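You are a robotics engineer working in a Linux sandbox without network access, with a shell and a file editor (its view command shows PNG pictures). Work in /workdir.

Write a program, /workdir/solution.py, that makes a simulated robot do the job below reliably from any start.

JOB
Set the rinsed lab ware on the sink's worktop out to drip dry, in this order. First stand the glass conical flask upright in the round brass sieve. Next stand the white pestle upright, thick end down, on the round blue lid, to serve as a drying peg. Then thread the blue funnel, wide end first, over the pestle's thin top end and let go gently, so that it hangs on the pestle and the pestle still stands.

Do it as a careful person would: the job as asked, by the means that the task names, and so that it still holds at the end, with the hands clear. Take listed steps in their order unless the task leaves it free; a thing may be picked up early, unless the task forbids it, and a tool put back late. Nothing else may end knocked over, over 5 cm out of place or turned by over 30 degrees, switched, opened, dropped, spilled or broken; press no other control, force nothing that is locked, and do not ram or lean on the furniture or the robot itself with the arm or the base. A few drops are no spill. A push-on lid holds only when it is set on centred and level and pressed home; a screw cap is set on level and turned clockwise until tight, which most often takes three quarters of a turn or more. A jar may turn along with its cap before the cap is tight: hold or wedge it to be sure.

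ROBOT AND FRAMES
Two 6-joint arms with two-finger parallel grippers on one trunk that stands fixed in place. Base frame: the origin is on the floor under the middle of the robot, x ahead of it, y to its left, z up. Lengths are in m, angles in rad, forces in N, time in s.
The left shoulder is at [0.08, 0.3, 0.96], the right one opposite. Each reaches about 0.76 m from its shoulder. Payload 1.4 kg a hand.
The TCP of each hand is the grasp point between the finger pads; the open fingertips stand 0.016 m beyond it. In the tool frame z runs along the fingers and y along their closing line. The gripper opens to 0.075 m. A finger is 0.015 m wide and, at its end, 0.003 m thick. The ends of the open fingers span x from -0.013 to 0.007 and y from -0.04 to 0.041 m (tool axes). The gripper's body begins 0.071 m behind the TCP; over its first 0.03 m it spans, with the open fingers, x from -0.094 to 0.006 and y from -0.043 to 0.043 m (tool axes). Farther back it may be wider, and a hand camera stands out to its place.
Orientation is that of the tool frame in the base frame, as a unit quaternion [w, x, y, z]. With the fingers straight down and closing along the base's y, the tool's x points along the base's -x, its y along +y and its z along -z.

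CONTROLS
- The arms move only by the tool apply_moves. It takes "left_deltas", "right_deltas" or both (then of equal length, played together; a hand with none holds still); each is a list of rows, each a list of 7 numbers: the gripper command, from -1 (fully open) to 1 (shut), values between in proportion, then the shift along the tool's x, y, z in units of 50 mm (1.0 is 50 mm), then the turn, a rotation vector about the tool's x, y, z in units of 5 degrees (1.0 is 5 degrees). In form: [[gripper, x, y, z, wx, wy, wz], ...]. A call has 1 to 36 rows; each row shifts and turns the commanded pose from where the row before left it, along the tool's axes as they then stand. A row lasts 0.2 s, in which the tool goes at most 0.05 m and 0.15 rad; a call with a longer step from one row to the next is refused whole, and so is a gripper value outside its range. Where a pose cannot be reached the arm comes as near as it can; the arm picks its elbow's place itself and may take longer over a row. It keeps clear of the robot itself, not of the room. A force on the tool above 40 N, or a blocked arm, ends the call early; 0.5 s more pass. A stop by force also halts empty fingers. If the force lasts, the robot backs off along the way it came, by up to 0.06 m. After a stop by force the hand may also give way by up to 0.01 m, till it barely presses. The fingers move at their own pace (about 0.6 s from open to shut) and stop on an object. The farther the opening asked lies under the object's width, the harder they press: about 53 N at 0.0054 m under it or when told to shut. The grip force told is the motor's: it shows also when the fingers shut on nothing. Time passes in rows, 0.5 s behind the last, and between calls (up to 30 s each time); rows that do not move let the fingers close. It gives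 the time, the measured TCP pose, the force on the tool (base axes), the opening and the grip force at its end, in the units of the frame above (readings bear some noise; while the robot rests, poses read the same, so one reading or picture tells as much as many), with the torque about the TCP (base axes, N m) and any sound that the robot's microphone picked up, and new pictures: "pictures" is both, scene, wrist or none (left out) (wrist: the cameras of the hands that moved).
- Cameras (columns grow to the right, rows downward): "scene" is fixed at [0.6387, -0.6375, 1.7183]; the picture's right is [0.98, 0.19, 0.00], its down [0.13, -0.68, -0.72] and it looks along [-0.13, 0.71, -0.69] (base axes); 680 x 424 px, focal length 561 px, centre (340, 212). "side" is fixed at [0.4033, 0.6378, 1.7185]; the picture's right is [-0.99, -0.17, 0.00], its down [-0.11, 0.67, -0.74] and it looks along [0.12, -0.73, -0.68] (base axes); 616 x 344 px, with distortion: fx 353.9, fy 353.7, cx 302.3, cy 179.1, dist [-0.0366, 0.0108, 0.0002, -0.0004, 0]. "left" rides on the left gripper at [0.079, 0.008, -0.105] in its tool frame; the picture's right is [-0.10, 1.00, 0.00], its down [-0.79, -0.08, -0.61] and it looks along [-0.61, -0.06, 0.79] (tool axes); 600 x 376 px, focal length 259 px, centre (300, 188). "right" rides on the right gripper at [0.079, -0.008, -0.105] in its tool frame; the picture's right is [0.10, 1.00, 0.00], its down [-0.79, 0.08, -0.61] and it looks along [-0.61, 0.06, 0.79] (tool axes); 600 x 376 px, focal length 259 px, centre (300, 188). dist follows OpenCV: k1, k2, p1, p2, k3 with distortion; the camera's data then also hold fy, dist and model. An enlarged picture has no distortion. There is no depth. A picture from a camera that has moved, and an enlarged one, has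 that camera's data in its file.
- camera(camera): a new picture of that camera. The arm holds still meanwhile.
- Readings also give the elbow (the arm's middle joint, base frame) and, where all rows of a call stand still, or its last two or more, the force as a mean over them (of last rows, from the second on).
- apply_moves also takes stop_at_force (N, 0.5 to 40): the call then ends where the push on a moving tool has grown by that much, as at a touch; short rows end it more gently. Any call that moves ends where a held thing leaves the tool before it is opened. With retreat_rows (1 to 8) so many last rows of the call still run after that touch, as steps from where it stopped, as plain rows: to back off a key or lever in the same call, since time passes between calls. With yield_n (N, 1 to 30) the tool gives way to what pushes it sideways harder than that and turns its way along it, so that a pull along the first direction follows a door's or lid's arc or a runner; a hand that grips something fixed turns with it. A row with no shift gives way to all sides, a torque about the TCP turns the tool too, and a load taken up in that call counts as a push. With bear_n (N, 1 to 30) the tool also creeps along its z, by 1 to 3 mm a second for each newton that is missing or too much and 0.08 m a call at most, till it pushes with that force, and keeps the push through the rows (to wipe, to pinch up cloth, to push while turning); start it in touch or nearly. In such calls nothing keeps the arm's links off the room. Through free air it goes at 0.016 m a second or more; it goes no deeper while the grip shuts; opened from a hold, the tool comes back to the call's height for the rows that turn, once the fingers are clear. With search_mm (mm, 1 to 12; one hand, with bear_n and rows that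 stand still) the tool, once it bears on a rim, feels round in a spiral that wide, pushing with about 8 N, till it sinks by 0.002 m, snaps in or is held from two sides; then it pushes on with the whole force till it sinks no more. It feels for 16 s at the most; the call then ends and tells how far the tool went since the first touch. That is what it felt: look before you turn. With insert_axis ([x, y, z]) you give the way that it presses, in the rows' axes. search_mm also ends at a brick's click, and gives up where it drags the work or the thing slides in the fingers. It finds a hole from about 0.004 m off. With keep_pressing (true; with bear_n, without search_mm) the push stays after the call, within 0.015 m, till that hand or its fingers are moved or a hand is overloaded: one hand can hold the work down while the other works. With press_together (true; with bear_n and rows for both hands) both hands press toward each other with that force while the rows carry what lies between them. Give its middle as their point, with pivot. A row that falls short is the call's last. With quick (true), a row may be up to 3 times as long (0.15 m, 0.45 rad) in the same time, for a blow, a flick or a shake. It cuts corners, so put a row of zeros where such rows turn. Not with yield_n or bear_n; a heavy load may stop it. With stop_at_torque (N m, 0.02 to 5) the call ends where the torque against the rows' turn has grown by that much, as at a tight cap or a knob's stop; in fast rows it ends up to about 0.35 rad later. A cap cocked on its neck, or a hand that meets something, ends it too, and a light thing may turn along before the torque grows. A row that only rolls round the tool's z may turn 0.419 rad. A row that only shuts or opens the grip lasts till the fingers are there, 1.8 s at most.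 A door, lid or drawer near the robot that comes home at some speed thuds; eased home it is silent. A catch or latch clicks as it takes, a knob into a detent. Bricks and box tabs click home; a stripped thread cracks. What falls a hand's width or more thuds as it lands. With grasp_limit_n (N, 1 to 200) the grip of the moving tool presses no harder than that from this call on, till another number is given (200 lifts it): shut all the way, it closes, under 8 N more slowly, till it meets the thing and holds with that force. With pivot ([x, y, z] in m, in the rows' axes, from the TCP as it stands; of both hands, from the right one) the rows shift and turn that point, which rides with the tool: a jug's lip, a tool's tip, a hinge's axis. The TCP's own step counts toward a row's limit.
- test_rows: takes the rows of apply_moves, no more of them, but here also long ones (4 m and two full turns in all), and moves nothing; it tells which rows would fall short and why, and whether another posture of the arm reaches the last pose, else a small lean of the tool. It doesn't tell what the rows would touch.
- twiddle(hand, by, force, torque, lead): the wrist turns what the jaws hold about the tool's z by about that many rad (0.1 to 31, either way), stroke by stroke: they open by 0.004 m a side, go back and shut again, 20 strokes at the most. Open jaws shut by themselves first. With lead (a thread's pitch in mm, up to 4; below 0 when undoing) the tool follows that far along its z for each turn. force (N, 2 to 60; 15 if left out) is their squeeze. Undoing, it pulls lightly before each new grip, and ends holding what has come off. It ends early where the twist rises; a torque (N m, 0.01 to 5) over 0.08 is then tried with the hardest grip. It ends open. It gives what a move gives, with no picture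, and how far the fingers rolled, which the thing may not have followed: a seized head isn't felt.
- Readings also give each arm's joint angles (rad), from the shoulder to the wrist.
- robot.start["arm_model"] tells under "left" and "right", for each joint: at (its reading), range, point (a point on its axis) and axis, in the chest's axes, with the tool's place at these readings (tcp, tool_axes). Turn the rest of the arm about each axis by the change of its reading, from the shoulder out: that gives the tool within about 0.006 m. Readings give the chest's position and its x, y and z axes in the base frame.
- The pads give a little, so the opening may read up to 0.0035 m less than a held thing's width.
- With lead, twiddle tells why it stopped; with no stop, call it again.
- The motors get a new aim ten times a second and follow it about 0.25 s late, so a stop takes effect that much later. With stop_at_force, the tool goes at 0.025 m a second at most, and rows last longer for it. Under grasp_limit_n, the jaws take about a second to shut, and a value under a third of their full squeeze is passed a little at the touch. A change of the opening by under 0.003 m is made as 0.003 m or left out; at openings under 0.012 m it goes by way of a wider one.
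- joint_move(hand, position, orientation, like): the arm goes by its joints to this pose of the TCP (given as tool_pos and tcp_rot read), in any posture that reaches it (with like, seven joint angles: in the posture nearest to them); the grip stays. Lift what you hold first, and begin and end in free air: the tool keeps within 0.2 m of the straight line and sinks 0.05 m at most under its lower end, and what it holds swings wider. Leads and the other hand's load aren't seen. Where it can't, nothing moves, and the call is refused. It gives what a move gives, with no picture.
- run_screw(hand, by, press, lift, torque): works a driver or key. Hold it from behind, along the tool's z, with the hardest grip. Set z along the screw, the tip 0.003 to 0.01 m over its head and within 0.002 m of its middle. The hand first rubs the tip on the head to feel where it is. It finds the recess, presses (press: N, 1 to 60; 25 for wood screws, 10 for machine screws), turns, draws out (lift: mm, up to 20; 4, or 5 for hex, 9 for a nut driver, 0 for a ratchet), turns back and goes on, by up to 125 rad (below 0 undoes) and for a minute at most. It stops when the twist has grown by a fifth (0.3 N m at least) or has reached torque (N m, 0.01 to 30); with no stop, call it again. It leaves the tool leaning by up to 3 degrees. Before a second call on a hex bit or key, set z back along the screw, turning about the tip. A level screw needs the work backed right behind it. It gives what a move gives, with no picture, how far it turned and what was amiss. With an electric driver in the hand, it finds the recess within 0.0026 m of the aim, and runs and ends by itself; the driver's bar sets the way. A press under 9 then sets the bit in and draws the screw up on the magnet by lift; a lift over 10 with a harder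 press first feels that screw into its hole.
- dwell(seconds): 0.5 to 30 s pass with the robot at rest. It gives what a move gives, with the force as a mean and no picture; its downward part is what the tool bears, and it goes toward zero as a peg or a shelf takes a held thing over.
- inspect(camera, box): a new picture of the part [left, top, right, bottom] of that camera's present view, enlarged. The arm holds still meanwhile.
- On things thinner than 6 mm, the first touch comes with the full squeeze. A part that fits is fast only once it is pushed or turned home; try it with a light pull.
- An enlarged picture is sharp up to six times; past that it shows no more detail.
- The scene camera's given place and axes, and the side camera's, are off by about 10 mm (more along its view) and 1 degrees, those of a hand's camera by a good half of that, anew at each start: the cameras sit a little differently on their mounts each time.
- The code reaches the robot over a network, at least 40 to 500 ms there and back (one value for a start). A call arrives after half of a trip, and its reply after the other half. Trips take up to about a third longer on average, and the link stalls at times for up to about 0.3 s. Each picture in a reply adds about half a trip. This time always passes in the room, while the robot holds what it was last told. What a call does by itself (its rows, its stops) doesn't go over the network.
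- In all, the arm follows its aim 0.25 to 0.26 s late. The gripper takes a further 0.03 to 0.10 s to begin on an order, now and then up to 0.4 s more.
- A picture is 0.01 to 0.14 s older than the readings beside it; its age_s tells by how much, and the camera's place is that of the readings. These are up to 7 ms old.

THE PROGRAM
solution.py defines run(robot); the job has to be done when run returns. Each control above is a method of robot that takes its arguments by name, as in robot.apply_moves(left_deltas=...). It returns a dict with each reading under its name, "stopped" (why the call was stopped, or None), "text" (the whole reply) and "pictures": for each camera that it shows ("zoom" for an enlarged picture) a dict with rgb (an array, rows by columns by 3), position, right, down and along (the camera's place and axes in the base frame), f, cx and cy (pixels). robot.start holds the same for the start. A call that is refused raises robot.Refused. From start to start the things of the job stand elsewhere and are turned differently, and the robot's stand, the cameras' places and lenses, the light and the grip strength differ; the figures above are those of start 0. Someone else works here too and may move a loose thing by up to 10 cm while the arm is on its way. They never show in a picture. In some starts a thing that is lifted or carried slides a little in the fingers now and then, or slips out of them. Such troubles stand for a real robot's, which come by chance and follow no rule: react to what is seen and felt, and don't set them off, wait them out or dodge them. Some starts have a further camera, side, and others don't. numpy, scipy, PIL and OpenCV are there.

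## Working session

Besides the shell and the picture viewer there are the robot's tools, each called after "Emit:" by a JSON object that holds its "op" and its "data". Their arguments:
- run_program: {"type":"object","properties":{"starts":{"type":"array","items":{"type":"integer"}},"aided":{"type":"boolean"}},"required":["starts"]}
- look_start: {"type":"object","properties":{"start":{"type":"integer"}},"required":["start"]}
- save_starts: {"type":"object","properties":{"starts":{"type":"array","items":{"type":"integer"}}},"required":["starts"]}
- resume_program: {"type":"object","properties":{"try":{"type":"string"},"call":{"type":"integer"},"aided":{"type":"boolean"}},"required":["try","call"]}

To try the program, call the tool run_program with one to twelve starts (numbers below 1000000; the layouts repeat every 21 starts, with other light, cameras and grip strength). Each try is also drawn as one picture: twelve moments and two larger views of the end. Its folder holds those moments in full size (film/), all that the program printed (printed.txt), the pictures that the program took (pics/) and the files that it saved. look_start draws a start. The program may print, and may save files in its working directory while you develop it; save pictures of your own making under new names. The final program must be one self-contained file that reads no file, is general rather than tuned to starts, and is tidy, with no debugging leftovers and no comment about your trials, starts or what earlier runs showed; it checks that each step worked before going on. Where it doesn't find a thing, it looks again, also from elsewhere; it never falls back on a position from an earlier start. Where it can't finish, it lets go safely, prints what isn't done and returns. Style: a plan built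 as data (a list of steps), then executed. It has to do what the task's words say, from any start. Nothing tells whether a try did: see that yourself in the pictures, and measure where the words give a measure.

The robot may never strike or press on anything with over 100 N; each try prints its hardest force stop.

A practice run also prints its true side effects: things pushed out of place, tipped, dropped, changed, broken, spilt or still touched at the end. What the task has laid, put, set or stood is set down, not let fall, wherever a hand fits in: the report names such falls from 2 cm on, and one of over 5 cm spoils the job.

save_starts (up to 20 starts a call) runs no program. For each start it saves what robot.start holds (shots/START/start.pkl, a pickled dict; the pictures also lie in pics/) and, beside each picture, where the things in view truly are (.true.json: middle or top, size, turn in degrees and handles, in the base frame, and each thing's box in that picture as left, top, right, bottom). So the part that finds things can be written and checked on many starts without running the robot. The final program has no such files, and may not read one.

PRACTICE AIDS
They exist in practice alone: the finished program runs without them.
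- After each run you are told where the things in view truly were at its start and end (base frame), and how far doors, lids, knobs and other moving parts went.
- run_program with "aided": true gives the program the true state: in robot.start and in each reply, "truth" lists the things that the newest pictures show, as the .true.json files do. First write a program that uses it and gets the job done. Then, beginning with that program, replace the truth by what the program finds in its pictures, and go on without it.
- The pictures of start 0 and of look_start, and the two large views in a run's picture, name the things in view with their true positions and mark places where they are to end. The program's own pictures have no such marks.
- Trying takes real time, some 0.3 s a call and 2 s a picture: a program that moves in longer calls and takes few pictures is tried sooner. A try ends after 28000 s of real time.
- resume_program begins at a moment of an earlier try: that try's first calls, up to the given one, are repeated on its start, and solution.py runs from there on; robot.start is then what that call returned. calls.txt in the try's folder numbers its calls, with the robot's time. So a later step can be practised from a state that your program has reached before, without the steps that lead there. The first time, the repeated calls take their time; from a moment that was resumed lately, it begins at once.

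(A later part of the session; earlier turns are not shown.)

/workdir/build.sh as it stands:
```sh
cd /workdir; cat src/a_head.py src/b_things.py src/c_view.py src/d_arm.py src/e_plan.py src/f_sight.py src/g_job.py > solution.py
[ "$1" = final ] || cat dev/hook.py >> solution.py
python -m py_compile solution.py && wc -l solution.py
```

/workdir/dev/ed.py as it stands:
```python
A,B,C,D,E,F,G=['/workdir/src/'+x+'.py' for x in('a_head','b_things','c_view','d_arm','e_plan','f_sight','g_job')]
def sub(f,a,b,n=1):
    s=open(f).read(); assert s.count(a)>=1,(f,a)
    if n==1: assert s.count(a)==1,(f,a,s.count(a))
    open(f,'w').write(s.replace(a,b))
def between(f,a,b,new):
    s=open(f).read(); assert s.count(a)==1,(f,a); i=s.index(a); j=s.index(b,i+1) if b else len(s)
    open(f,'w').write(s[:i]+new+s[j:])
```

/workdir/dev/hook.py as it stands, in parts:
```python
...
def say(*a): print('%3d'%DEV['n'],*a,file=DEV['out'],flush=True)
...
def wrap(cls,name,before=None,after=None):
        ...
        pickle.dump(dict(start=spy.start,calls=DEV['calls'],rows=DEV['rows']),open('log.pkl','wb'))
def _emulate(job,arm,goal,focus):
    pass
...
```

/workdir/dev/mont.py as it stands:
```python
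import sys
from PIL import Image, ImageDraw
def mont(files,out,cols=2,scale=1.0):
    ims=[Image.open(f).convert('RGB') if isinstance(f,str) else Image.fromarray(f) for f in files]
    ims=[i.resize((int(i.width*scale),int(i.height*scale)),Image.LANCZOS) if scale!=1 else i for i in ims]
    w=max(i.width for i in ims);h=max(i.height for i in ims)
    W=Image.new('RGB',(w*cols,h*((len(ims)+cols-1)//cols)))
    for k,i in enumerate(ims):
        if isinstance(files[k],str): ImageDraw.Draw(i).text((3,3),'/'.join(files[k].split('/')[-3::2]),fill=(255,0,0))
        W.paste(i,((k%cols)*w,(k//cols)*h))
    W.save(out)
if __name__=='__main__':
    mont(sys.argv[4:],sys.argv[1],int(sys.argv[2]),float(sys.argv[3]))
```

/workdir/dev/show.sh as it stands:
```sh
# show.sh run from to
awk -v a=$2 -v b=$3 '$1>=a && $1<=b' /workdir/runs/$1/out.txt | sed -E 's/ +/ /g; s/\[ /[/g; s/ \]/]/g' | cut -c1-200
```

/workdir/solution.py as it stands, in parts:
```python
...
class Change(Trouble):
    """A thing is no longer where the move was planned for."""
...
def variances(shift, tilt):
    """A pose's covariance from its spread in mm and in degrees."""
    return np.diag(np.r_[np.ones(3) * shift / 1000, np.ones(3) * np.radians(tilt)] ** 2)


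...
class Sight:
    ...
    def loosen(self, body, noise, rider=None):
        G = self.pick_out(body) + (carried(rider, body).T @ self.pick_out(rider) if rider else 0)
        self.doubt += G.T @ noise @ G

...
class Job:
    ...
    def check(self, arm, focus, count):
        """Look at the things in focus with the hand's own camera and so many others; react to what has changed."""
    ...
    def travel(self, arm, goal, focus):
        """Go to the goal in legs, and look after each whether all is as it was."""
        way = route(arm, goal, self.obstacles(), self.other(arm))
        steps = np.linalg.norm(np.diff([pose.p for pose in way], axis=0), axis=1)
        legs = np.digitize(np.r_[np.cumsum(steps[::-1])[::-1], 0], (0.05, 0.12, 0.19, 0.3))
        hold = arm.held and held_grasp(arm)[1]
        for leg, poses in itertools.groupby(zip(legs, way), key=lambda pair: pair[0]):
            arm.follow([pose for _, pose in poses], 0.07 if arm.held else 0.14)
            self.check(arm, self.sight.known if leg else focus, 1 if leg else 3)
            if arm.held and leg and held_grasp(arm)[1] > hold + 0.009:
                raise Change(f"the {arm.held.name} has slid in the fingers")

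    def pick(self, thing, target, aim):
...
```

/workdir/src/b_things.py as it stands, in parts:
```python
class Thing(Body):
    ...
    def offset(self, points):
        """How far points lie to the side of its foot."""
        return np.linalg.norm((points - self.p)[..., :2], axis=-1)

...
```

```bash
cd /workdir/dev; python - <<'E'
from ed import *
sub(G,'''                raise Change(f"the {arm.held.name} has slid in the fingers")
''','''                self.sight.loosen(arm.held, variances(np.array([3, 3, 12]), 3))
                self.check(arm, [arm.held], 3)
                raise Change(f"the {arm.held.name} has slid in the fingers")
''')
E
cat > rp2.py <<'E'
# rp2.py RUN first last GRIP(keep|shut): replay logged moves
import sys,pickle
run,a,b,grip=sys.argv[1],int(sys.argv[2]),int(sys.argv[3]),sys.argv[4]
L=pickle.load(open('/workdir/runs/%s/log.pkl'%run,'rb'))
calls=[k for n,k,r in L['calls'][a-1:b] if n=='apply_moves']
for i,(n,k,r) in enumerate(L['calls'][a-1:b]):
    if n=='apply_moves':
        s=list(k)[0].split('_')[0]; print(a+i,len(k[s+'_deltas']),r[s+'_tool_pos'],r[s+'_finger_gap'],r[s+'_grasp_force'],r['clock'],(r['stopped'] or '')[:17])
open('/workdir/solution.py','w').write('''
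CALLS=%r
def run(robot):
    for k in CALLS:
        (key,rows),=k.items(); s=key.split('_')[0]
        if %r=='shut': rows=[[1.0,*r[1:]] if r[0]>-.9 else r for r in rows]
        r=robot.apply_moves(**{key:rows})
        print(len(rows),r[s+'_tool_pos'],r[s+'_finger_gap'],r[s+'_grasp_force'],(r['stopped'] or '')[:17])
        if r['stopped']: break
    robot.dwell(seconds=2)
'''%(calls,grip))
E
sh show.sh 041_start18 160 176; python rp2.py 041_start18 165 171 shut
```

```text
160 le:pe21 ri:pe17 pestle err[1.8 2.1 0.1] sd[1.2 1.7 0.6] tilt0.3/0 arm[-7. 4. -3.][-0.8 -0.2 -4.6]
162 slide miss [-0.3 -1. -1.6 0.2 -0.1 0.2] lead [1.6 -1.9 -8.2 -0.5 0.5 0.1]
164 le:pe21 ri:pe19 pestle err[1.9 2.3 0.1] sd[1.4 1.7 0.7] tilt0.3/0 arm[-6. 5. -3.][-0.6 -0.1 -4.6]
167 slide miss [4. 0.7 -0.1 0.3 -0.3 -0.2] lead [-0.3 -0.8 27.2 1.3 -3.3 -0.2]
170 sc:pe13 le:pe31 ri:pe11 pestle err[1.2 2.1 -1.8] sd[1.5 1.8 0.9] tilt1.8/1 arm[-5. 4. -5.][-0.7 -0.1 -4.7]
170 PLACE pestle lid gap17.3 [7.3 110.4 1.7] cost0
171 STOP stopped in row 5 (right hand): the held thing left the tool; the commanded pose is now the measured one None
171 TROUBLE the right arm stopped: stopped in row 5 (right hand): the held thing left the tool; the commanded pose is now the measured one
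171 LET GO
174 FIND ['pestle'] 0.13
165 1 [0.7498, -0.0747, 1.022] 0.017 57.0 166.1 
166 1 [0.7498, -0.0748, 1.0221] 0.0173 35.3 167.5 
167 11 [0.7458, -0.0755, 1.0472] 0.0173 35.7 170.4 
171 5 [0.7206, -0.0594, 1.0675] 0.0132 0.1 173.9 stopped in row 5 
```

Emit:
{"op": "resume_program", "data": {"try": "041_start18", "call": 164}}

```text
start 18: the program ran to its end; ended at 175 s after 5 calls; force stops 0; side effects: none; picture: runs/042_start18/film.png
truly, at the start (base frame, m): conical flask middle [0.752, 0.172, 0.982], turned 172.0 degrees; test sieve middle [0.512, 0.207, 0.935], turned -88.0 degrees; porcelain pestle middle [0.747, -0.075, 0.97], turned -135.0 degrees; quicklime tub lid middle [0.539, 0.02, 0.916], turned -180.0 degrees; funnel middle [0.516, -0.155, 0.972], turned 172.0 degrees
truly, at the end (base frame, m): conical flask middle [0.484, 0.212, 0.992], turned 180.0 degrees; test sieve middle [0.512, 0.207, 0.935], turned -88.0 degrees; porcelain pestle middle [0.728, -0.063, 0.97], turned -133.0 degrees; quicklime tub lid middle [0.539, 0.02, 0.916], turned -180.0 degrees; funnel middle [0.516, -0.155, 0.972], turned 172.0 degrees; lime remover bottle middle [0.918, -0.16, 1.045], turned -180.0 degrees; lime remover bottle trigger middle [0.955, -0.16, 1.135], turned to -0.0 degrees (shut 0.0, open 20.0)
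truly, parts that move: tap lever turns from 0 (shut) to 40 (open) degrees: -0 at the start, -0 to -0 on the way, -0 at the end; tap spout turns from 0 (shut) to 60 (open) degrees: 0 at the start, 0 to 0 on the way, 0 at the end; lime remover bottle trigger turns from 0 (shut) to 20 (open) degrees: -0 at the start, -0 to -0 on the way, -0 at the end
1 [0.7495, -0.0747, 1.0221] 0.017 57.0 
1 [0.7495, -0.0747, 1.0221] 0.017 56.9 
11 [0.7458, -0.0753, 1.0466] 0.017 56.8 
5 [0.7204, -0.0592, 1.0635] 0.0 39.0 stopped in row 5
```

```bash
cd /workdir; python - <<'E'
s=open('dev/hook.py').read(); i=s.index('def _emulate'); open('dev/hook_emulate.py','w').write(s[i:]); open('dev/hook.py','w').write(s[:i])
E
sh build.sh final; grep -n "truth\|open(\|pickle\|DEV\|SLIDE" solution.py; awk 'length>120' solution.py; cp solution.py dev/final_043.py
```

```text
1358 solution.py
```

Emit:
{"op": "run_program", "data": {"starts": [112,113,114,115,116,117,118,119,120,121,122,123]}}

```text
start 112: the program ran to its end; ended at 262 s after 282 calls; force stops 0; side effects: none; picture: runs/043_start112/film.png
truly, at the start (base frame, m): conical flask middle [0.618, 0.399, 0.982], turned 11.0 degrees; test sieve middle [0.449, 0.567, 0.935], turned -75.0 degrees; porcelain pestle middle [0.602, 0.224, 0.97], turned -93.0 degrees; quicklime tub lid middle [0.377, 0.323, 0.916], turned 160.0 degrees; funnel middle [0.395, 0.154, 0.972], turned 12.0 degrees
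truly, at the end (base frame, m): conical flask middle [0.45, 0.567, 0.992], turned 35.0 degrees; test sieve middle [0.449, 0.567, 0.935], turned -75.0 degrees; porcelain pestle middle [0.378, 0.323, 0.974], turned -80.0 degrees; quicklime tub lid middle [0.377, 0.323, 0.916], turned 160.0 degrees; funnel middle [0.386, 0.33, 1.026], turned 42.0 degrees
truly, parts that move: lime remover bottle trigger turns from 0 (shut) to 20 (open) degrees: -0 at the start, -0 to -0 on the way, -0 at the end

start 113: the program ran to its end; ended at 245 s after 275 calls; force stops 0; side effects: none; picture: runs/043_start113/film.png
truly, at the start (base frame, m): conical flask middle [0.656, 0.071, 0.982], turned -82.0 degrees; test sieve middle [0.512, 0.25, 0.935], turned -180.0 degrees; porcelain pestle middle [0.662, -0.141, 0.97], turned -52.0 degrees; quicklime tub lid middle [0.512, 0.07, 0.916], turned -180.0 degrees; funnel middle [0.518, -0.147, 0.972], turned 88.0 degrees
truly, at the end (base frame, m): conical flask middle [0.514, 0.249, 0.992], turned -79.0 degrees; test sieve middle [0.512, 0.25, 0.935], turned -180.0 degrees; porcelain pestle middle [0.514, 0.072, 0.974], turned -47.0 degrees; quicklime tub lid middle [0.514, 0.071, 0.916], turned -180.0 degrees; funnel middle [0.511, 0.081, 1.026], turned 110.0 degrees
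truly, parts that move: lime remover bottle trigger turns from 0 (shut) to 20 (open) degrees: -0 at the start, -0 to -0 on the way, -0 at the end

start 114: the program ran to its end; ended at 401 s after 332 calls; force stops 0; side effects: none; picture: runs/043_start114/film.png
truly, at the start (base frame, m): conical flask middle [0.789, -0.137, 0.982], turned -117.0 degrees; test sieve middle [0.757, 0.141, 0.935], turned -53.0 degrees; porcelain pestle middle [0.646, -0.233, 0.97], turned -64.0 degrees; quicklime tub lid middle [0.606, -0.002, 0.916], turned 135.0 degrees; funnel middle [0.464, -0.084, 0.972], turned -59.0 degrees; lime remover bottle middle [0.748, -0.398, 1.045], turned 135.0 degrees
truly, at the end (base frame, m): conical flask middle [0.743, 0.144, 0.992], turned -90.0 degrees; test sieve middle [0.757, 0.141, 0.935], turned -53.0 degrees; porcelain pestle middle [0.602, 0.002, 0.974], turned -21.0 degrees; quicklime tub lid middle [0.607, -0.001, 0.916], turned 135.0 degrees; funnel middle [0.607, -0.007, 1.026], turned -61.0 degrees
truly, parts that move: lime remover bottle trigger turns from 0 (shut) to 20 (open) degrees: -0 at the start, -0 to -0 on the way, -0 at the end
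the funnel has moved

start 115: the program ran to its end; ended at 260 s after 254 calls; force stops 0; side effects: none; picture: runs/043_start115/film.png
truly, at the start (base frame, m): conical flask middle [0.831, 0.216, 0.982], turned 99.0 degrees; test sieve middle [0.721, 0.396, 0.937], turned 135.0 degrees; porcelain pestle middle [0.747, 0.096, 0.97], turned 139.0 degrees; quicklime tub lid middle [0.561, 0.25, 0.916], turned -128.0 degrees; funnel middle [0.512, 0.034, 0.972], turned 123.0 degrees; lime remover bottle middle [0.736, -0.128, 1.045], turned 135.0 degrees; cupboard door middle [0.493, 0.3, 0.515], turned to 0.0 degrees (shut 0.0, open 94.0)
truly, at the end (base frame, m): conical flask middle [0.692, 0.39, 0.994], turned 114.0 degrees; test sieve middle [0.721, 0.396, 0.937], turned 135.0 degrees; porcelain pestle middle [0.563, 0.249, 0.974], turned 150.0 degrees; quicklime tub lid middle [0.561, 0.249, 0.916], turned -128.0 degrees; funnel middle [0.555, 0.254, 1.025], turned 149.0 degrees
truly, parts that move: cupboard door turns from 0 (shut) to 94 (open) degrees: 0 at the start, 0 to 0 on the way, 0 at the end; lime remover bottle trigger turns from 0 (shut) to 20 (open) degrees: -0 at the start, -0 to -0 on the way, -0 at the end; tap lever turns from 0 (shut) to 40 (open) degrees: -0 at the start, -0 to -0 on the way, -0 at the end; tap spout turns from 0 (shut) to 60 (open) degrees: 0 at the start, 0 to 0 on the way, 0 at the end

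start 116: the program ran to its end; ended at 254 s after 249 calls; force stops 0; side effects: none; picture: runs/043_start116/film.png
truly, at the start (base frame, m): conical flask middle [0.706, -0.014, 0.982], turned 3.0 degrees; test sieve middle [0.545, 0.2, 0.935], turned -180.0 degrees; porcelain pestle middle [0.75, -0.097, 0.97], turned -176.0 degrees; quicklime tub lid middle [0.526, -0.024, 0.916], turned 95.0 degrees; funnel middle [0.635, -0.193, 0.972], turned -98.0 degrees
truly, at the end (base frame, m): conical flask middle [0.532, 0.191, 0.992], turned 15.0 degrees; test sieve middle [0.545, 0.2, 0.935], turned 180.0 degrees; porcelain pestle middle [0.526, -0.023, 0.974], turned -142.0 degrees; quicklime tub lid middle [0.526, -0.024, 0.916], turned 96.0 degrees; funnel middle [0.528, -0.033, 1.026], turned -78.0 degrees
truly, parts that move: lime remover bottle trigger turns from 0 (shut) to 20 (open) degrees: -0 at the start, -0 to -0 on the way, -0 at the end

start 117: the program ran to its end; ended at 947 s after 704 calls; force stops 0; side effects: none; picture: runs/043_start117/film.png
truly, at the start (base frame, m): conical flask middle [0.828, -0.218, 0.982], turned 117.0 degrees; test sieve middle [0.76, 0.094, 0.935], turned 89.0 degrees; porcelain pestle middle [0.599, -0.257, 0.97], turned -158.0 degrees; quicklime tub lid middle [0.541, -0.05, 0.916], turned -33.0 degrees; funnel middle [0.467, -0.197, 0.972], turned 135.0 degrees
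truly, at the end (base frame, m): conical flask middle [0.746, 0.097, 0.992], turned 138.0 degrees; test sieve middle [0.76, 0.094, 0.935], turned 89.0 degrees; porcelain pestle middle [0.534, -0.05, 0.974], turned -160.0 degrees; quicklime tub lid middle [0.533, -0.051, 0.916], turned -33.0 degrees; funnel middle [0.525, -0.045, 1.025], turned 150.0 degrees
truly, parts that move: lime remover bottle trigger turns from 0 (shut) to 20 (open) degrees: -0 at the start, -0 to -0 on the way, -0 at the end

start 118: the program ran to its end; ended at 406 s after 348 calls; force stops 0; side effects: none; picture: runs/043_start118/film.png
truly, at the start (base frame, m): conical flask middle [0.775, 0.184, 0.982], turned -162.0 degrees; test sieve middle [0.716, 0.486, 0.935], turned 135.0 degrees; porcelain pestle middle [0.618, 0.106, 0.97], turned -143.0 degrees; quicklime tub lid middle [0.602, 0.319, 0.916], turned -143.0 degrees; funnel middle [0.44, 0.248, 0.972], turned -125.0 degrees
truly, at the end (base frame, m): conical flask middle [0.717, 0.485, 0.992], turned -147.0 degrees; test sieve middle [0.716, 0.486, 0.935], turned 135.0 degrees; porcelain pestle middle [0.605, 0.319, 0.974], turned -131.0 degrees; quicklime tub lid middle [0.603, 0.319, 0.916], turned -143.0 degrees; funnel middle [0.601, 0.31, 1.026], turned -116.0 degrees
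truly, parts that move: lime remover bottle trigger turns from 0 (shut) to 20 (open) degrees: -0 at the start, -0 to -0 on the way, -0 at the end
the flask has slid in the fingers
the flask hangs by its very top: taking it anew
the left arm stopped: stopped in row 11 (left hand): the held thing left the tool; the commanded pose is now the measured one

start 119: the program ran to its end; ended at 257 s after 260 calls; force stops 0; side effects: none; picture: runs/043_start119/film.png
truly, at the start (base frame, m): conical flask middle [0.61, 0.085, 0.982], turned 22.0 degrees; test sieve middle [0.702, 0.377, 0.935], turned 12.0 degrees; porcelain pestle middle [0.542, -0.017, 0.97], turned 153.0 degrees; quicklime tub lid middle [0.521, 0.234, 0.916], turned 34.0 degrees; funnel middle [0.41, 0.099, 0.972], turned 135.0 degrees; lime remover bottle middle [0.672, -0.191, 1.045], turned 135.0 degrees; lime remover bottle trigger middle [0.698, -0.217, 1.135], turned to -0.0 degrees (shut 0.0, open 20.0); cupboard door middle [0.493, 0.3, 0.515], turned to 0.0 degrees (shut 0.0, open 94.0)
truly, at the end (base frame, m): conical flask middle [0.703, 0.377, 0.992], turned 52.0 degrees; test sieve middle [0.702, 0.377, 0.935], turned 12.0 degrees; porcelain pestle middle [0.523, 0.234, 0.974], turned 160.0 degrees; quicklime tub lid middle [0.523, 0.233, 0.916], turned 33.0 degrees; funnel middle [0.514, 0.238, 1.025], turned 158.0 degrees
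truly, parts that move: lime remover bottle trigger turns from 0 (shut) to 20 (open) degrees: -0 at the start, -0 to -0 on the way, -0 at the end; cupboard door turns from 0 (shut) to 94 (open) degrees: 0 at the start, 0 to 0 on the way, 0 at the end

start 120: the program ran to its end; ended at 267 s after 297 calls; force stops 0; side effects: none; picture: runs/043_start120/film.png
truly, at the start (base frame, m): conical flask middle [0.647, 0.163, 0.982], turned -48.0 degrees; test sieve middle [0.709, 0.413, 0.937], turned -135.0 degrees; porcelain pestle middle [0.631, 0.04, 0.97], turned 48.0 degrees; quicklime tub lid middle [0.525, 0.281, 0.916], turned 135.0 degrees; funnel middle [0.452, 0.065, 0.972], turned -93.0 degrees; lime remover bottle middle [0.666, -0.115, 1.045], turned 135.0 degrees; cupboard door middle [0.493, 0.3, 0.515], turned to 0.0 degrees (shut 0.0, open 94.0); lime remover bottle trigger middle [0.692, -0.141, 1.135], turned to -0.0 degrees (shut 0.0, open 20.0)
truly, at the end (base frame, m): conical flask middle [0.709, 0.411, 0.994], turned -21.0 degrees; test sieve middle [0.709, 0.413, 0.937], turned -135.0 degrees; porcelain pestle middle [0.526, 0.28, 0.974], turned 79.0 degrees; quicklime tub lid middle [0.526, 0.28, 0.916], turned 135.0 degrees; funnel middle [0.531, 0.271, 1.026], turned -65.0 degrees; lime remover bottle middle [0.666, -0.115, 1.045], turned 135.0 degrees
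truly, parts that move: cupboard door turns from 0 (shut) to 94 (open) degrees: 0 at the start, 0 to 0 on the way, 0 at the end; lime remover bottle trigger turns from 0 (shut) to 20 (open) degrees: -0 at the start, -0 to -0 on the way, -0 at the end
the flask has moved

start 121: the program ran to its end; ended at 225 s after 247 calls; force stops 0; side effects: none; picture: runs/043_start121/film.png
truly, at the start (base frame, m): conical flask middle [0.694, 0.032, 0.982], turned -10.0 degrees; test sieve middle [0.519, 0.1, 0.935], turned -180.0 degrees; porcelain pestle middle [0.653, -0.19, 0.97], turned 78.0 degrees; quicklime tub lid middle [0.519, -0.08, 0.916], turned -180.0 degrees; funnel middle [0.503, -0.277, 0.972], turned 20.0 degrees
truly, at the end (base frame, m): conical flask middle [0.521, 0.101, 0.992], turned -12.0 degrees; test sieve middle [0.519, 0.1, 0.935], turned 180.0 degrees; porcelain pestle middle [0.519, -0.079, 0.974], turned 103.0 degrees; quicklime tub lid middle [0.519, -0.08, 0.916], turned 180.0 degrees; funnel middle [0.526, -0.072, 1.026], turned 43.0 degrees
truly, parts that move: lime remover bottle trigger turns from 0 (shut) to 20 (open) degrees: -0 at the start, -0 to -0 on the way, -0 at the end
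the flask has slid in the fingers

start 122: the program ran to its end; ended at 340 s after 345 calls; force stops 0; side effects: none; picture: runs/043_start122/film.png
truly, at the start (base frame, m): conical flask middle [0.781, -0.223, 0.982], turned 44.0 degrees; test sieve middle [0.755, 0.053, 0.937], turned 40.0 degrees; porcelain pestle middle [0.554, -0.248, 0.97], turned 54.0 degrees; quicklime tub lid middle [0.586, -0.063, 0.916], turned 135.0 degrees; funnel middle [0.437, -0.172, 0.972], turned -92.0 degrees
truly, at the end (base frame, m): conical flask middle [0.728, 0.037, 0.994], turned 67.0 degrees; test sieve middle [0.755, 0.053, 0.937], turned 40.0 degrees; porcelain pestle middle [0.586, -0.062, 0.974], turned 31.0 degrees; quicklime tub lid middle [0.587, -0.063, 0.916], turned 135.0 degrees; funnel middle [0.587, -0.072, 1.026], turned -88.0 degrees
truly, parts that move: lime remover bottle trigger turns from 0 (shut) to 20 (open) degrees: -0 at the start, -0 to -0 on the way, -0 at the end
the right arm stopped: stopped in row 9 (right hand): the held thing left the tool; the commanded pose is now the measured one
the pestle has slid in the fingers

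start 123: the program ran to its end; ended at 302 s after 253 calls; force stops 0; side effects: none; picture: runs/043_start123/film.png
truly, at the start (base frame, m): conical flask middle [0.752, 0.172, 0.982], turned 172.0 degrees; test sieve middle [0.512, 0.207, 0.935], turned -88.0 degrees; porcelain pestle middle [0.747, -0.075, 0.97], turned -135.0 degrees; quicklime tub lid middle [0.539, 0.02, 0.916], turned -180.0 degrees; funnel middle [0.516, -0.155, 0.972], turned 172.0 degrees
truly, at the end (base frame, m): conical flask middle [0.499, 0.21, 0.992], turned -152.0 degrees; test sieve middle [0.512, 0.207, 0.935], turned -88.0 degrees; porcelain pestle middle [0.538, 0.021, 0.974], turned -100.0 degrees; quicklime tub lid middle [0.539, 0.02, 0.916], turned -180.0 degrees; funnel middle [0.528, 0.019, 1.025], turned -169.0 degrees
truly, parts that move: tap lever turns from 0 (shut) to 40 (open) degrees: -0 at the start, -0 to -0 on the way, -0 at the end; lime remover bottle trigger turns from 0 (shut) to 20 (open) degrees: -0 at the start, -0 to -0 on the way, -0 at the end
```

View /workdir/runs/043_start117/film.png

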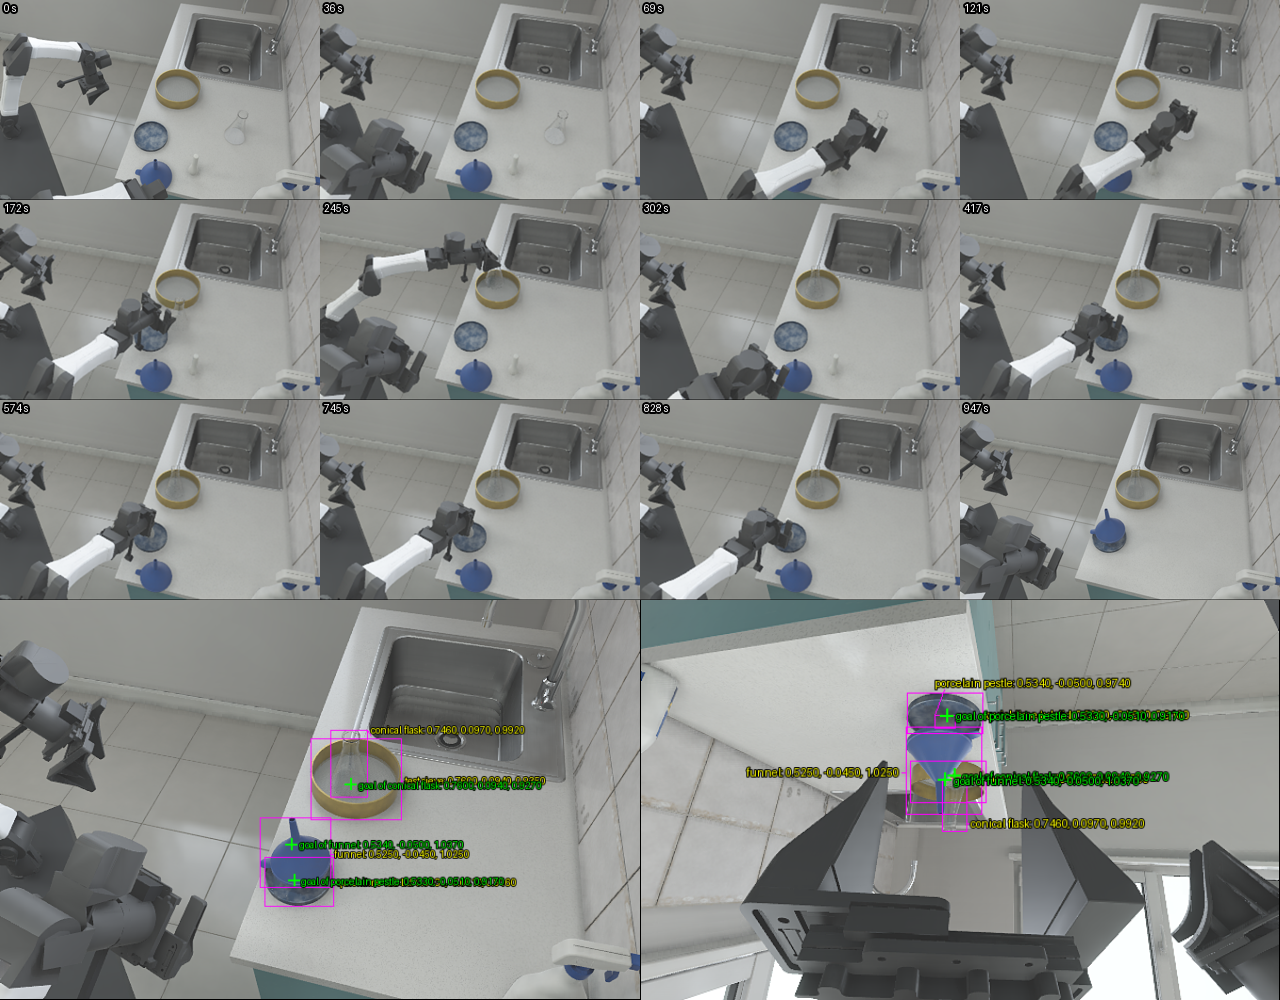

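```bash
cd /workdir; awk '{t=$2; if (t-p>6) printf "%s:%.0f(+%.0f) ", $1,t,t-p; p=t}' runs/043_start117/calls.txt; echo; for d in runs/0[0-3]*_start{12,33,54,75,96}; do [ -f $d/out.txt ] && echo $d $(grep -c PICK $d/out.txt) $(grep END $d/out.txt); done
```

```text
31:52(+14) 48:84(+13) 66:121(+13) 
runs/010_start12 0 34 END sim 12 real 108 cpu 11 pics 30
runs/011_start12 1 68 END sim 58 real 153 cpu 20 pics 60
runs/013_start12 5 316 END sim 328 real 887 cpu 66 pics 203
runs/014_start12 2 159 END sim 217 real 391 cpu 32 pics 98
runs/015_start12 6 458 END sim 564 real 1303 cpu 98 pics 270
runs/025_start54 6 430 END sim 439 real 1053 cpu 93 pics 225
runs/031_start54 4 314 END sim 314 real 827 cpu 85 pics 180
runs/024_start75 4 320 END sim 426 real 866 cpu 66 pics 193
```

```bash
cd /workdir/runs/043_start117; awk '$2>330 && $2<850 {printf "%s", ($4=="inspect"?"i":"m")} END{print ""}' calls.txt; awk '$2>330 && $2<335 || $2>845 && $2<850' calls.txt; cd pics; python - <<'E'
import cv2,numpy as np,json,glob
F=sorted(glob.glob('*_zoom.json')); print(len(F),F[-1])
o=[]
for f in F:
    j=json.load(open(f)); n=int(f.split('_')[0])
    if j['position'][2]<1.12 and j['position'][1]<0 and n>270: o.append('%d:%s'%(n,','.join('%d'%(1000*x) for x in j['position'])))
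print(' '.join(o))
E
```

```text
mmiimiimmmiiimiimiimiimiiiimiiimmmmiiiimmmmmiiiimmmiiiimiiiimmmiimmmiimmmiiimiiiimmmmiiiimmiiiimmmiiiimiiiimmmmiimmmmmiimmmiiimiiiimmmmiiimmiiiimmmmmiiiimmmiiiimiiiimmmiimmiimmmiiimiiiimmmiiiimmmmmiiiimmmiiiimiiiimmmiimiimmmiiimiiiimmmmiiiimmmmmiiiimmmiiiimiiiimmmiimiimmmiiimiiiimmmiiiimmiiiimmmiiiimiiiimmmiimiimmmiiimiiiimmmiiiimmiiiimmmiiiimiiiimmmmmiimmmmiimmmiiimiiiimmmmiiiimiiiimmmiiiimiimiimiiiimmmm
222 330.9 s apply_moves
223 332.6 s apply_moves
224 333.0 s inspect
225 333.8 s inspect
627 846.5 s apply_moves
628 848.1 s apply_moves
629 849.7 s apply_moves
408 757_zoom.json
271:465,-279,998 274:430,-218,1008 278:420,-152,1008 283:425,-109,1001 287:429,-106,995 296:428,-106,973 305:430,-106,966 313:381,-131,997 318:377,-131,994 323:403,-118,976 329:430,-106,963 335:425,-108,986 340:425,-109,995 349:428,-107,972 355:428,-105,965 362:379,-127,996 367:378,-129,996 374:407,-117,978 381:429,-106,965 388:424,-109,986 393:425,-109,999 400:427,-106,993 406:427,-107,974 416:428,-106,965 423:377,-131,995 428:375,-131,995 434:404,-116,981 438:427,-104,966 444:425,-106,990 449:424,-108,995 456:428,-105,976 466:429,-105,966 473:380,-130,996 478:378,-131,996 484:404,-118,979 487:427,-106,966 493:424,-107,989 498:421,-108,993 506:425,-107,974 516:427,-107,966 523:373,-134,997 528:374,-133,995 533:403,-118,978 537:426,-106,967 543:423,-107,991 548:421,-109,997 555:425,-107,976 561:427,-108,968 569:379,-131,998 574:375,-132,996 579:401,-119,979 582:425,-107,966 588:421,-109,990 593:419,-110,994 601:424,-107,977 607:424,-107,967 614:377,-131,999 619:374,-132,996 626:402,-119,979 633:425,-109,965 639:420,-110,991 644:418,-111,995 652:422,-106,973 657:423,-106,967 665:376,-130,999 668:337,-164,1002 671:285,-208,998 676:293,-247,987 683:328,-240,972 687:356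,-235,961 693:355,-234,988 696:364,-222,1031 700:379,-193,1089 703:410,-151,1109 708:424,-105,1110 713:426,-108,1036 719:427,-109,1016 728:428,-107,1012 734:426,-108,1015 744:428,-107,1011 751:367,-138,1031
```

```bash
cd /workdir/runs/043_start117/pics; python - <<'E'
import cv2,numpy as np,json,glob
F=sorted(glob.glob('*_zoom.png'))
N=[f for f in F if 302<=int(f[:3])<=318 or 359<=int(f[:3])<=362][:16]
ims=[]
for f in N:
    im=cv2.resize(cv2.imread(f),(400,260)); j=json.load(open(f[:-3]+'json'))
    cv2.putText(im,'%s %s'%(f[:3],np.round(j['position'],2)),(4,14),0,.5,(0,0,255),1); ims.append(im)
while len(ims)%4: ims.append(ims[0]*0)
cv2.imwrite('/tmp/a.png',np.vstack([np.hstack(ims[i:i+4]) for i in range(0,len(ims),4)]))
E
```

```text
(no output)
```

View /tmp/a.png

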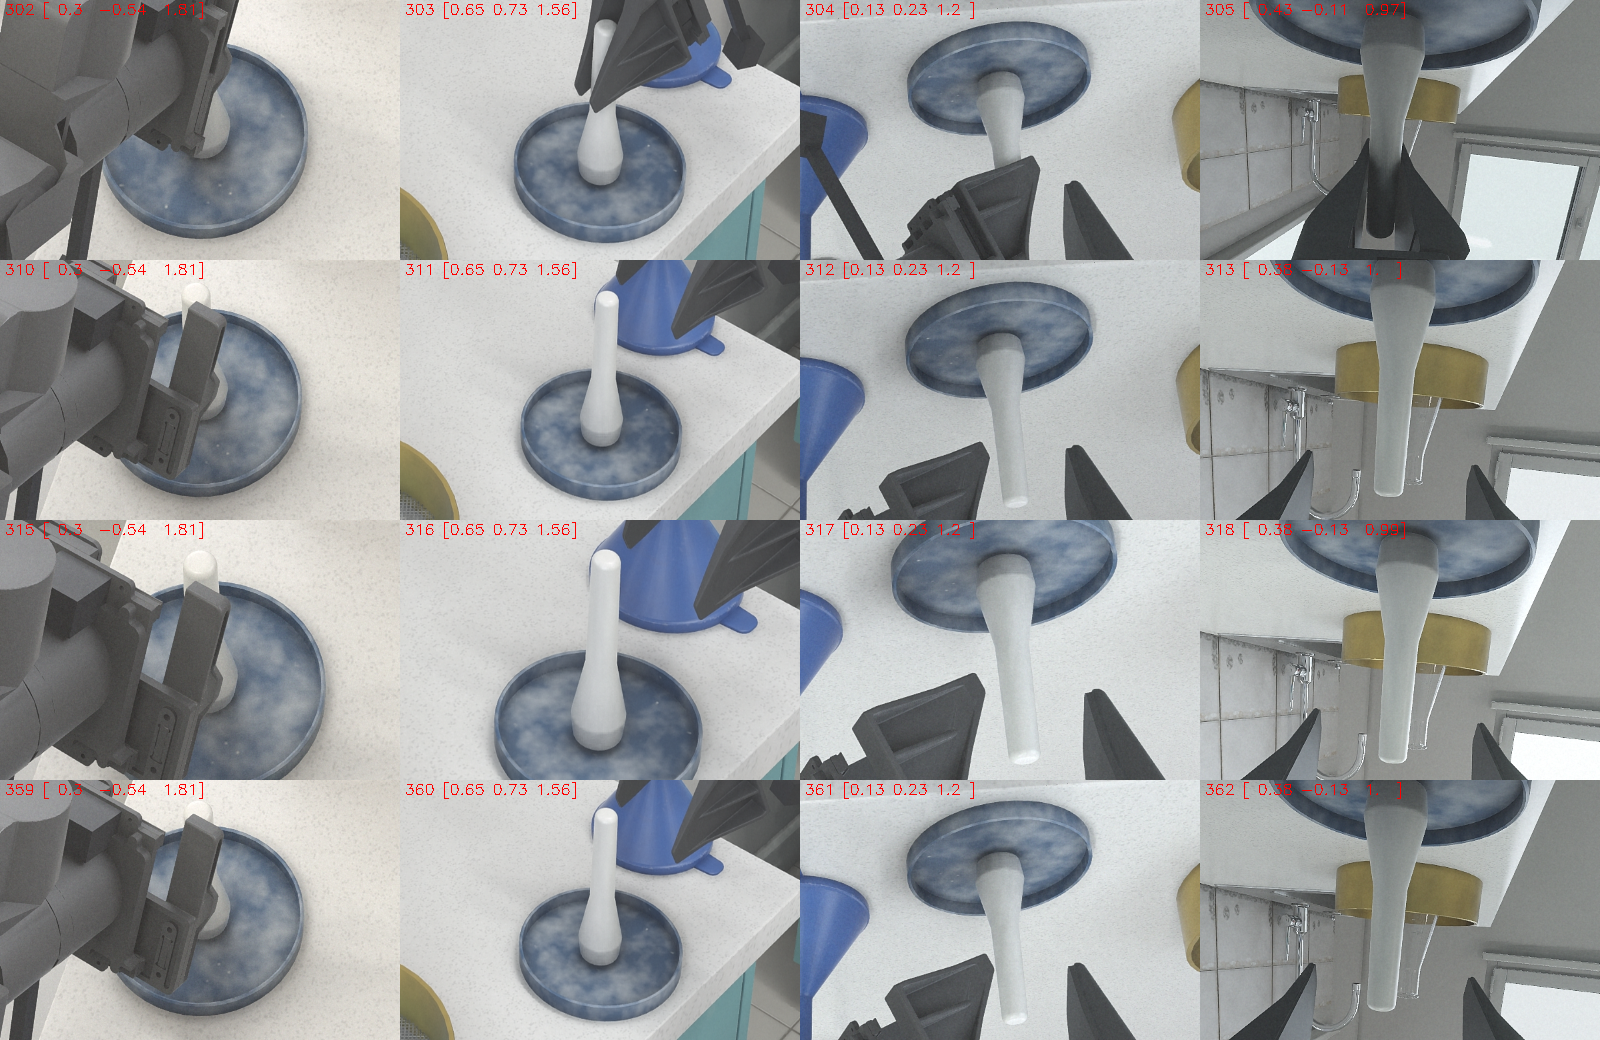

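```bash
cd /workdir; cat >> dev/hook.py <<'E'
def _told(s,r,step):
    if isinstance(step,Put) and not r:
        a,b=s.things[step.thing],s.things[step.target]
        if b.offset(a.p)<.06 and not any(x.held for x in s.arms): say('NOT DONE',step.thing,'tilt%.1f/%.1f'%(a.tilt,b.tilt),a.p*1e3,b.p*1e3,a in s.sight.known)
wrap(Job,'is_done',after=_told)
E
sh build.sh
```

```text
1459 solution.py
```

Emit:
{"op": "run_program", "data": {"starts": [117], "aided": true}}

```text
start 117: the program ran to its end; ended at 979 s after 723 calls; force stops 0; side effects: none; picture: runs/044_start117/film.png
truly, at the start (base frame, m): conical flask middle [0.828, -0.218, 0.982], turned 117.0 degrees; test sieve middle [0.76, 0.094, 0.935], turned 89.0 degrees; porcelain pestle middle [0.599, -0.257, 0.97], turned -158.0 degrees; quicklime tub lid middle [0.541, -0.05, 0.916], turned -33.0 degrees; funnel middle [0.467, -0.197, 0.972], turned 135.0 degrees
truly, at the end (base frame, m): conical flask middle [0.746, 0.099, 0.992], turned 138.0 degrees; test sieve middle [0.76, 0.094, 0.935], turned 89.0 degrees; porcelain pestle middle [0.54, -0.045, 0.974], turned -160.0 degrees; quicklime tub lid middle [0.538, -0.045, 0.916], turned -33.0 degrees; funnel middle [0.531, -0.041, 1.025], turned 150.0 degrees
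truly, parts that move: lime remover bottle trigger turns from 0 (shut) to 20 (open) degrees: -0 at the start, -0 to -0 on the way, -0 at the end
```

```bash
cd /workdir; grep -n "NOT DONE" runs/044_start117/out.txt | sed -E 's/ +/ /g' | awk 'NR%2==1' | head -9; sh dev/show.sh 044_start117 0 32 | grep -v slide; n=$(grep "NOT DONE" runs/044_start117/out.txt | head -1 | awk '{print $1}'); sh dev/show.sh 044_start117 $((n-70)) $n | grep -v slide
```

```text
93:254 NOT DONE pestle tilt5.0/0.2 [549.5 -48.3 910.8] [549.2 -51.4 909.9] True
113:301 NOT DONE pestle tilt8.3/0.2 [548.2 -50.3 911.8] [547.8 -50.4 910. ] True
133:348 NOT DONE pestle tilt8.0/0.2 [548.8 -48.9 911.3] [547.8 -50.2 910.1] True
153:395 NOT DONE pestle tilt6.5/0.2 [549.5 -47.8 911.2] [549.2 -48.9 910.1] True
173:444 NOT DONE pestle tilt8.8/0.2 [550.1 -46.6 910.7] [549.1 -48.7 910.2] True
193:491 NOT DONE pestle tilt8.6/0.2 [550.4 -47.7 909.8] [548.6 -46.9 910.2] True
213:541 NOT DONE pestle tilt7.1/0.2 [549.6 -45.4 910.9] [548.2 -46.3 910.3] True
236:597 NOT DONE pestle tilt8.4/0.2 [548.3 -45.9 910.7] [547.3 -45.8 910.2] True
 6 FIND ['sieve', 'funnel', 'lid', 'flask', 'pestle'] 0.65
 14 sc:si28 si:si27 ri:si30 le:si23 arm[5. 0. -3.][0.8 2.5 -2.]
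 14 confirm sieve True [776. 90. 910.] true [760. 94. 935.]
 18 sc:fu25 si:fu30 ri:fu30 le:fu20 funnel err[-1.7 -2.1 0.8] sd[3.9 3.8 1.2] tilt0.1/0 arm[3. 7. -4.][1. 2.6 -1.2]
 18 confirm funnel True [484. -206. 910.] true [474.1 -204.1 972.]
 22 sc:li32 si:fu3,li34 ri:li33 le:fu6,li34 lid err[-1.5 -0.7 -0.2] sd[2.1 3. 0.8] tilt0.1/0 arm[3. 5. -4.][0.8 2.7 -1.2]
 22 confirm lid True [548. -50. 910.] true [541. -50. 916.]
 26 sc:fl43 si:fl40 ri:fl15 le:fl25 flask err[0.5 -1. 0.5] sd[1.6 2.3 0.9] tilt0.1/0 arm[3. 6. -5.][0.9 2.5 -1.2]
 26 confirm flask True [836. -218. 910.] true [828. -218. 982.]
 30 sc:fu9,pe20 si:fu16,pe31 ri:fu12,fl10,pe23 le:fu7,fl9,pe25 pestle err[-0.7 -0.4 -0.] sd[1.9 1.2 0.6] tilt0.1/0 arm[2. 6. -5.][0.9 2.5 -1.2]
 30 confirm pestle True [604. -258. 910.] true [599. -257. 970.]
 30 PICK flask right r0.779 pitch0 [124. 14.] yaw10
185 sc:si27,fu24,li35,fl20,pe15 ri:si27,fu30,li35,fl16,pe20 arm[3. -1. -1.][0.3 1. -3.]
188 si:si27,fu30,li36,fl34,pe31 ri:si28,fu19,li35,fl7,pe19 arm[4. -1. -2.][-0.1 0.9 -2.6]
191 si:si27,fu31,li36,fl35,pe32 ri:si16,fu13,li27,fl10,pe33 arm[5. -1. -2.][-0.1 0.9 -2.3]
194 si:si27,fu30,li36,fl34,pe37 ri:si15,fu11,li14,fl6,pe34 arm[5. -1. -2.][-0.3 0.9 -2.2]
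199 sc:pe8 si:fu16,pe29 le:fu15,pe28 ri:si16,fl20,pe38 pestle err[-0.7 -0.5 -1.1] sd[1.4 0.8 0.5] tilt0.1/0 arm[6. -3. -2.][0. 1. -1.8]
199 again pestle right r0.547 pitch26 [80. -2.] yaw20
205 si:fu15,pe23 ri:si19,li6,fl17,pe37 pestle err[-0.8 -0.6 -1.3] sd[1.4 0.9 0.4] tilt0.1/0 arm[7. -3. -3.][-0.1 0.9 -2.]
208 si:fu14,pe21 ri:si22,li7,fl16,pe37 pestle err[-0.9 -0.4 -1.2] sd[1.5 1. 0.4] tilt0.1/0 arm[7. -3. -3.][0. 1. -2.1]
214 si:fu14,pe22 le:fu11,pe-3 ri:si24,li8,fl15,pe30 pestle err[-0.9 -1.8 -0.7] sd[1.5 1.1 0.6] tilt1.6/1 arm[7. -3. -4.][-0.2 1.3 -2.1]
214 PLACE pestle lid gap18.1 [26.4 83.1 -4.5] cost0
217 si:si28,fu29,li36,fl32,pe23 ri:si23,fu4,li9,fl11,pe23 arm[6. -4. -5.][0.1 1.5 -2.1]
220 si:si27,fu20,li36,fl32,pe23 ri:si21,fu2,li14,fl7,pe17 arm[6. -4. -5.][0.2 1.4 -2.7]
223 le:si28,fu23,li36,fl14,pe22 ri:si14,li10,fl9,pe23 arm[8. -3. -6.][0.2 1.2 -3.]
228 sc:si5,li21,pe14 si:si5,fu6,li31,pe30 le:si11,fu15,li31,pe16 ri:si17,fl8,pe29 pestle err[-0.6 -0.6 -2.8] sd[0.3 0.4 0.3] tilt1.7/1 at[0.7 -3.4 35.2] arm[10. -4. -7.][-0.1 1.4 -3.]
232 si:fu6,li31,pe31 le:si10,fu15,li31,pe12 ri:si18,li8,pe28 pestle err[-0.4 0.2 -2.2] sd[0.3 0.4 0.3] tilt0.1/1 at[-0.4 1.1 26.8] arm[10. -3. -7.][0.2 1.4 -3.]
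238 sc:li20,pe13 si:fu2,li32,pe34 le:si7,fu11,li31,pe10 ri:si12,li15,pe23 pestle err[-0.6 -0.1 -1.2] sd[0.3 0.3 0.4] tilt0.7/1 at[-0.7 0.2 6.8] arm[8. -3. -7.][-0.1 1.4 -3.2]
247 sc:li20,pe13 si:fu1,li32,pe38 le:si6,fu10,li32,pe11 ri:si15,li17,pe20 pestle err[-0.8 -0.4 -0.6] sd[0.3 0.3 0.3] tilt0.5/0 at[0.2 1.1 0.4] arm[8. -3. -6.][-0.1 1.5 -3.2]
247 LET GO
254 sc:li17,pe15 si:fu2,li32,pe39 le:si6,fu14,li31,pe0 ri:si20,li15,fl5,pe3 pestle err[-0. -3.1 -3.4] sd[0.3 0.4 0.4] tilt5.0/0 at[0.3 3.1 -2.1] arm[8. -4. -6.][-0.1 1.4 -3.2]
254 NOT DONE pestle tilt5.0/0.2 [549.5 -48.3 910.8] [549.2 -51.4 909.9] True
254 NOT DONE pestle tilt5.0/0.2 [549.5 -48.3 910.8] [549.2 -51.4 909.9] True
254 PICK pestle right r0.550 pitch26 [80. -2.] yaw0
```

```bash
cd /workdir/dev; cat ov.py | head -20; python ov.py 044_start117 251 252 253 254 298 301
```

```text
import sys,glob
from mont import mont
r=sys.argv[1]; fs=[f'/workdir/runs/{r}/o{int(n):03d}.jpg' for n in sys.argv[2:]]
mont([f for f in fs if glob.glob(f)],'/tmp/a.png',2 if len(fs)<5 else 3,1.0 if len(fs)<5 else .75)
```

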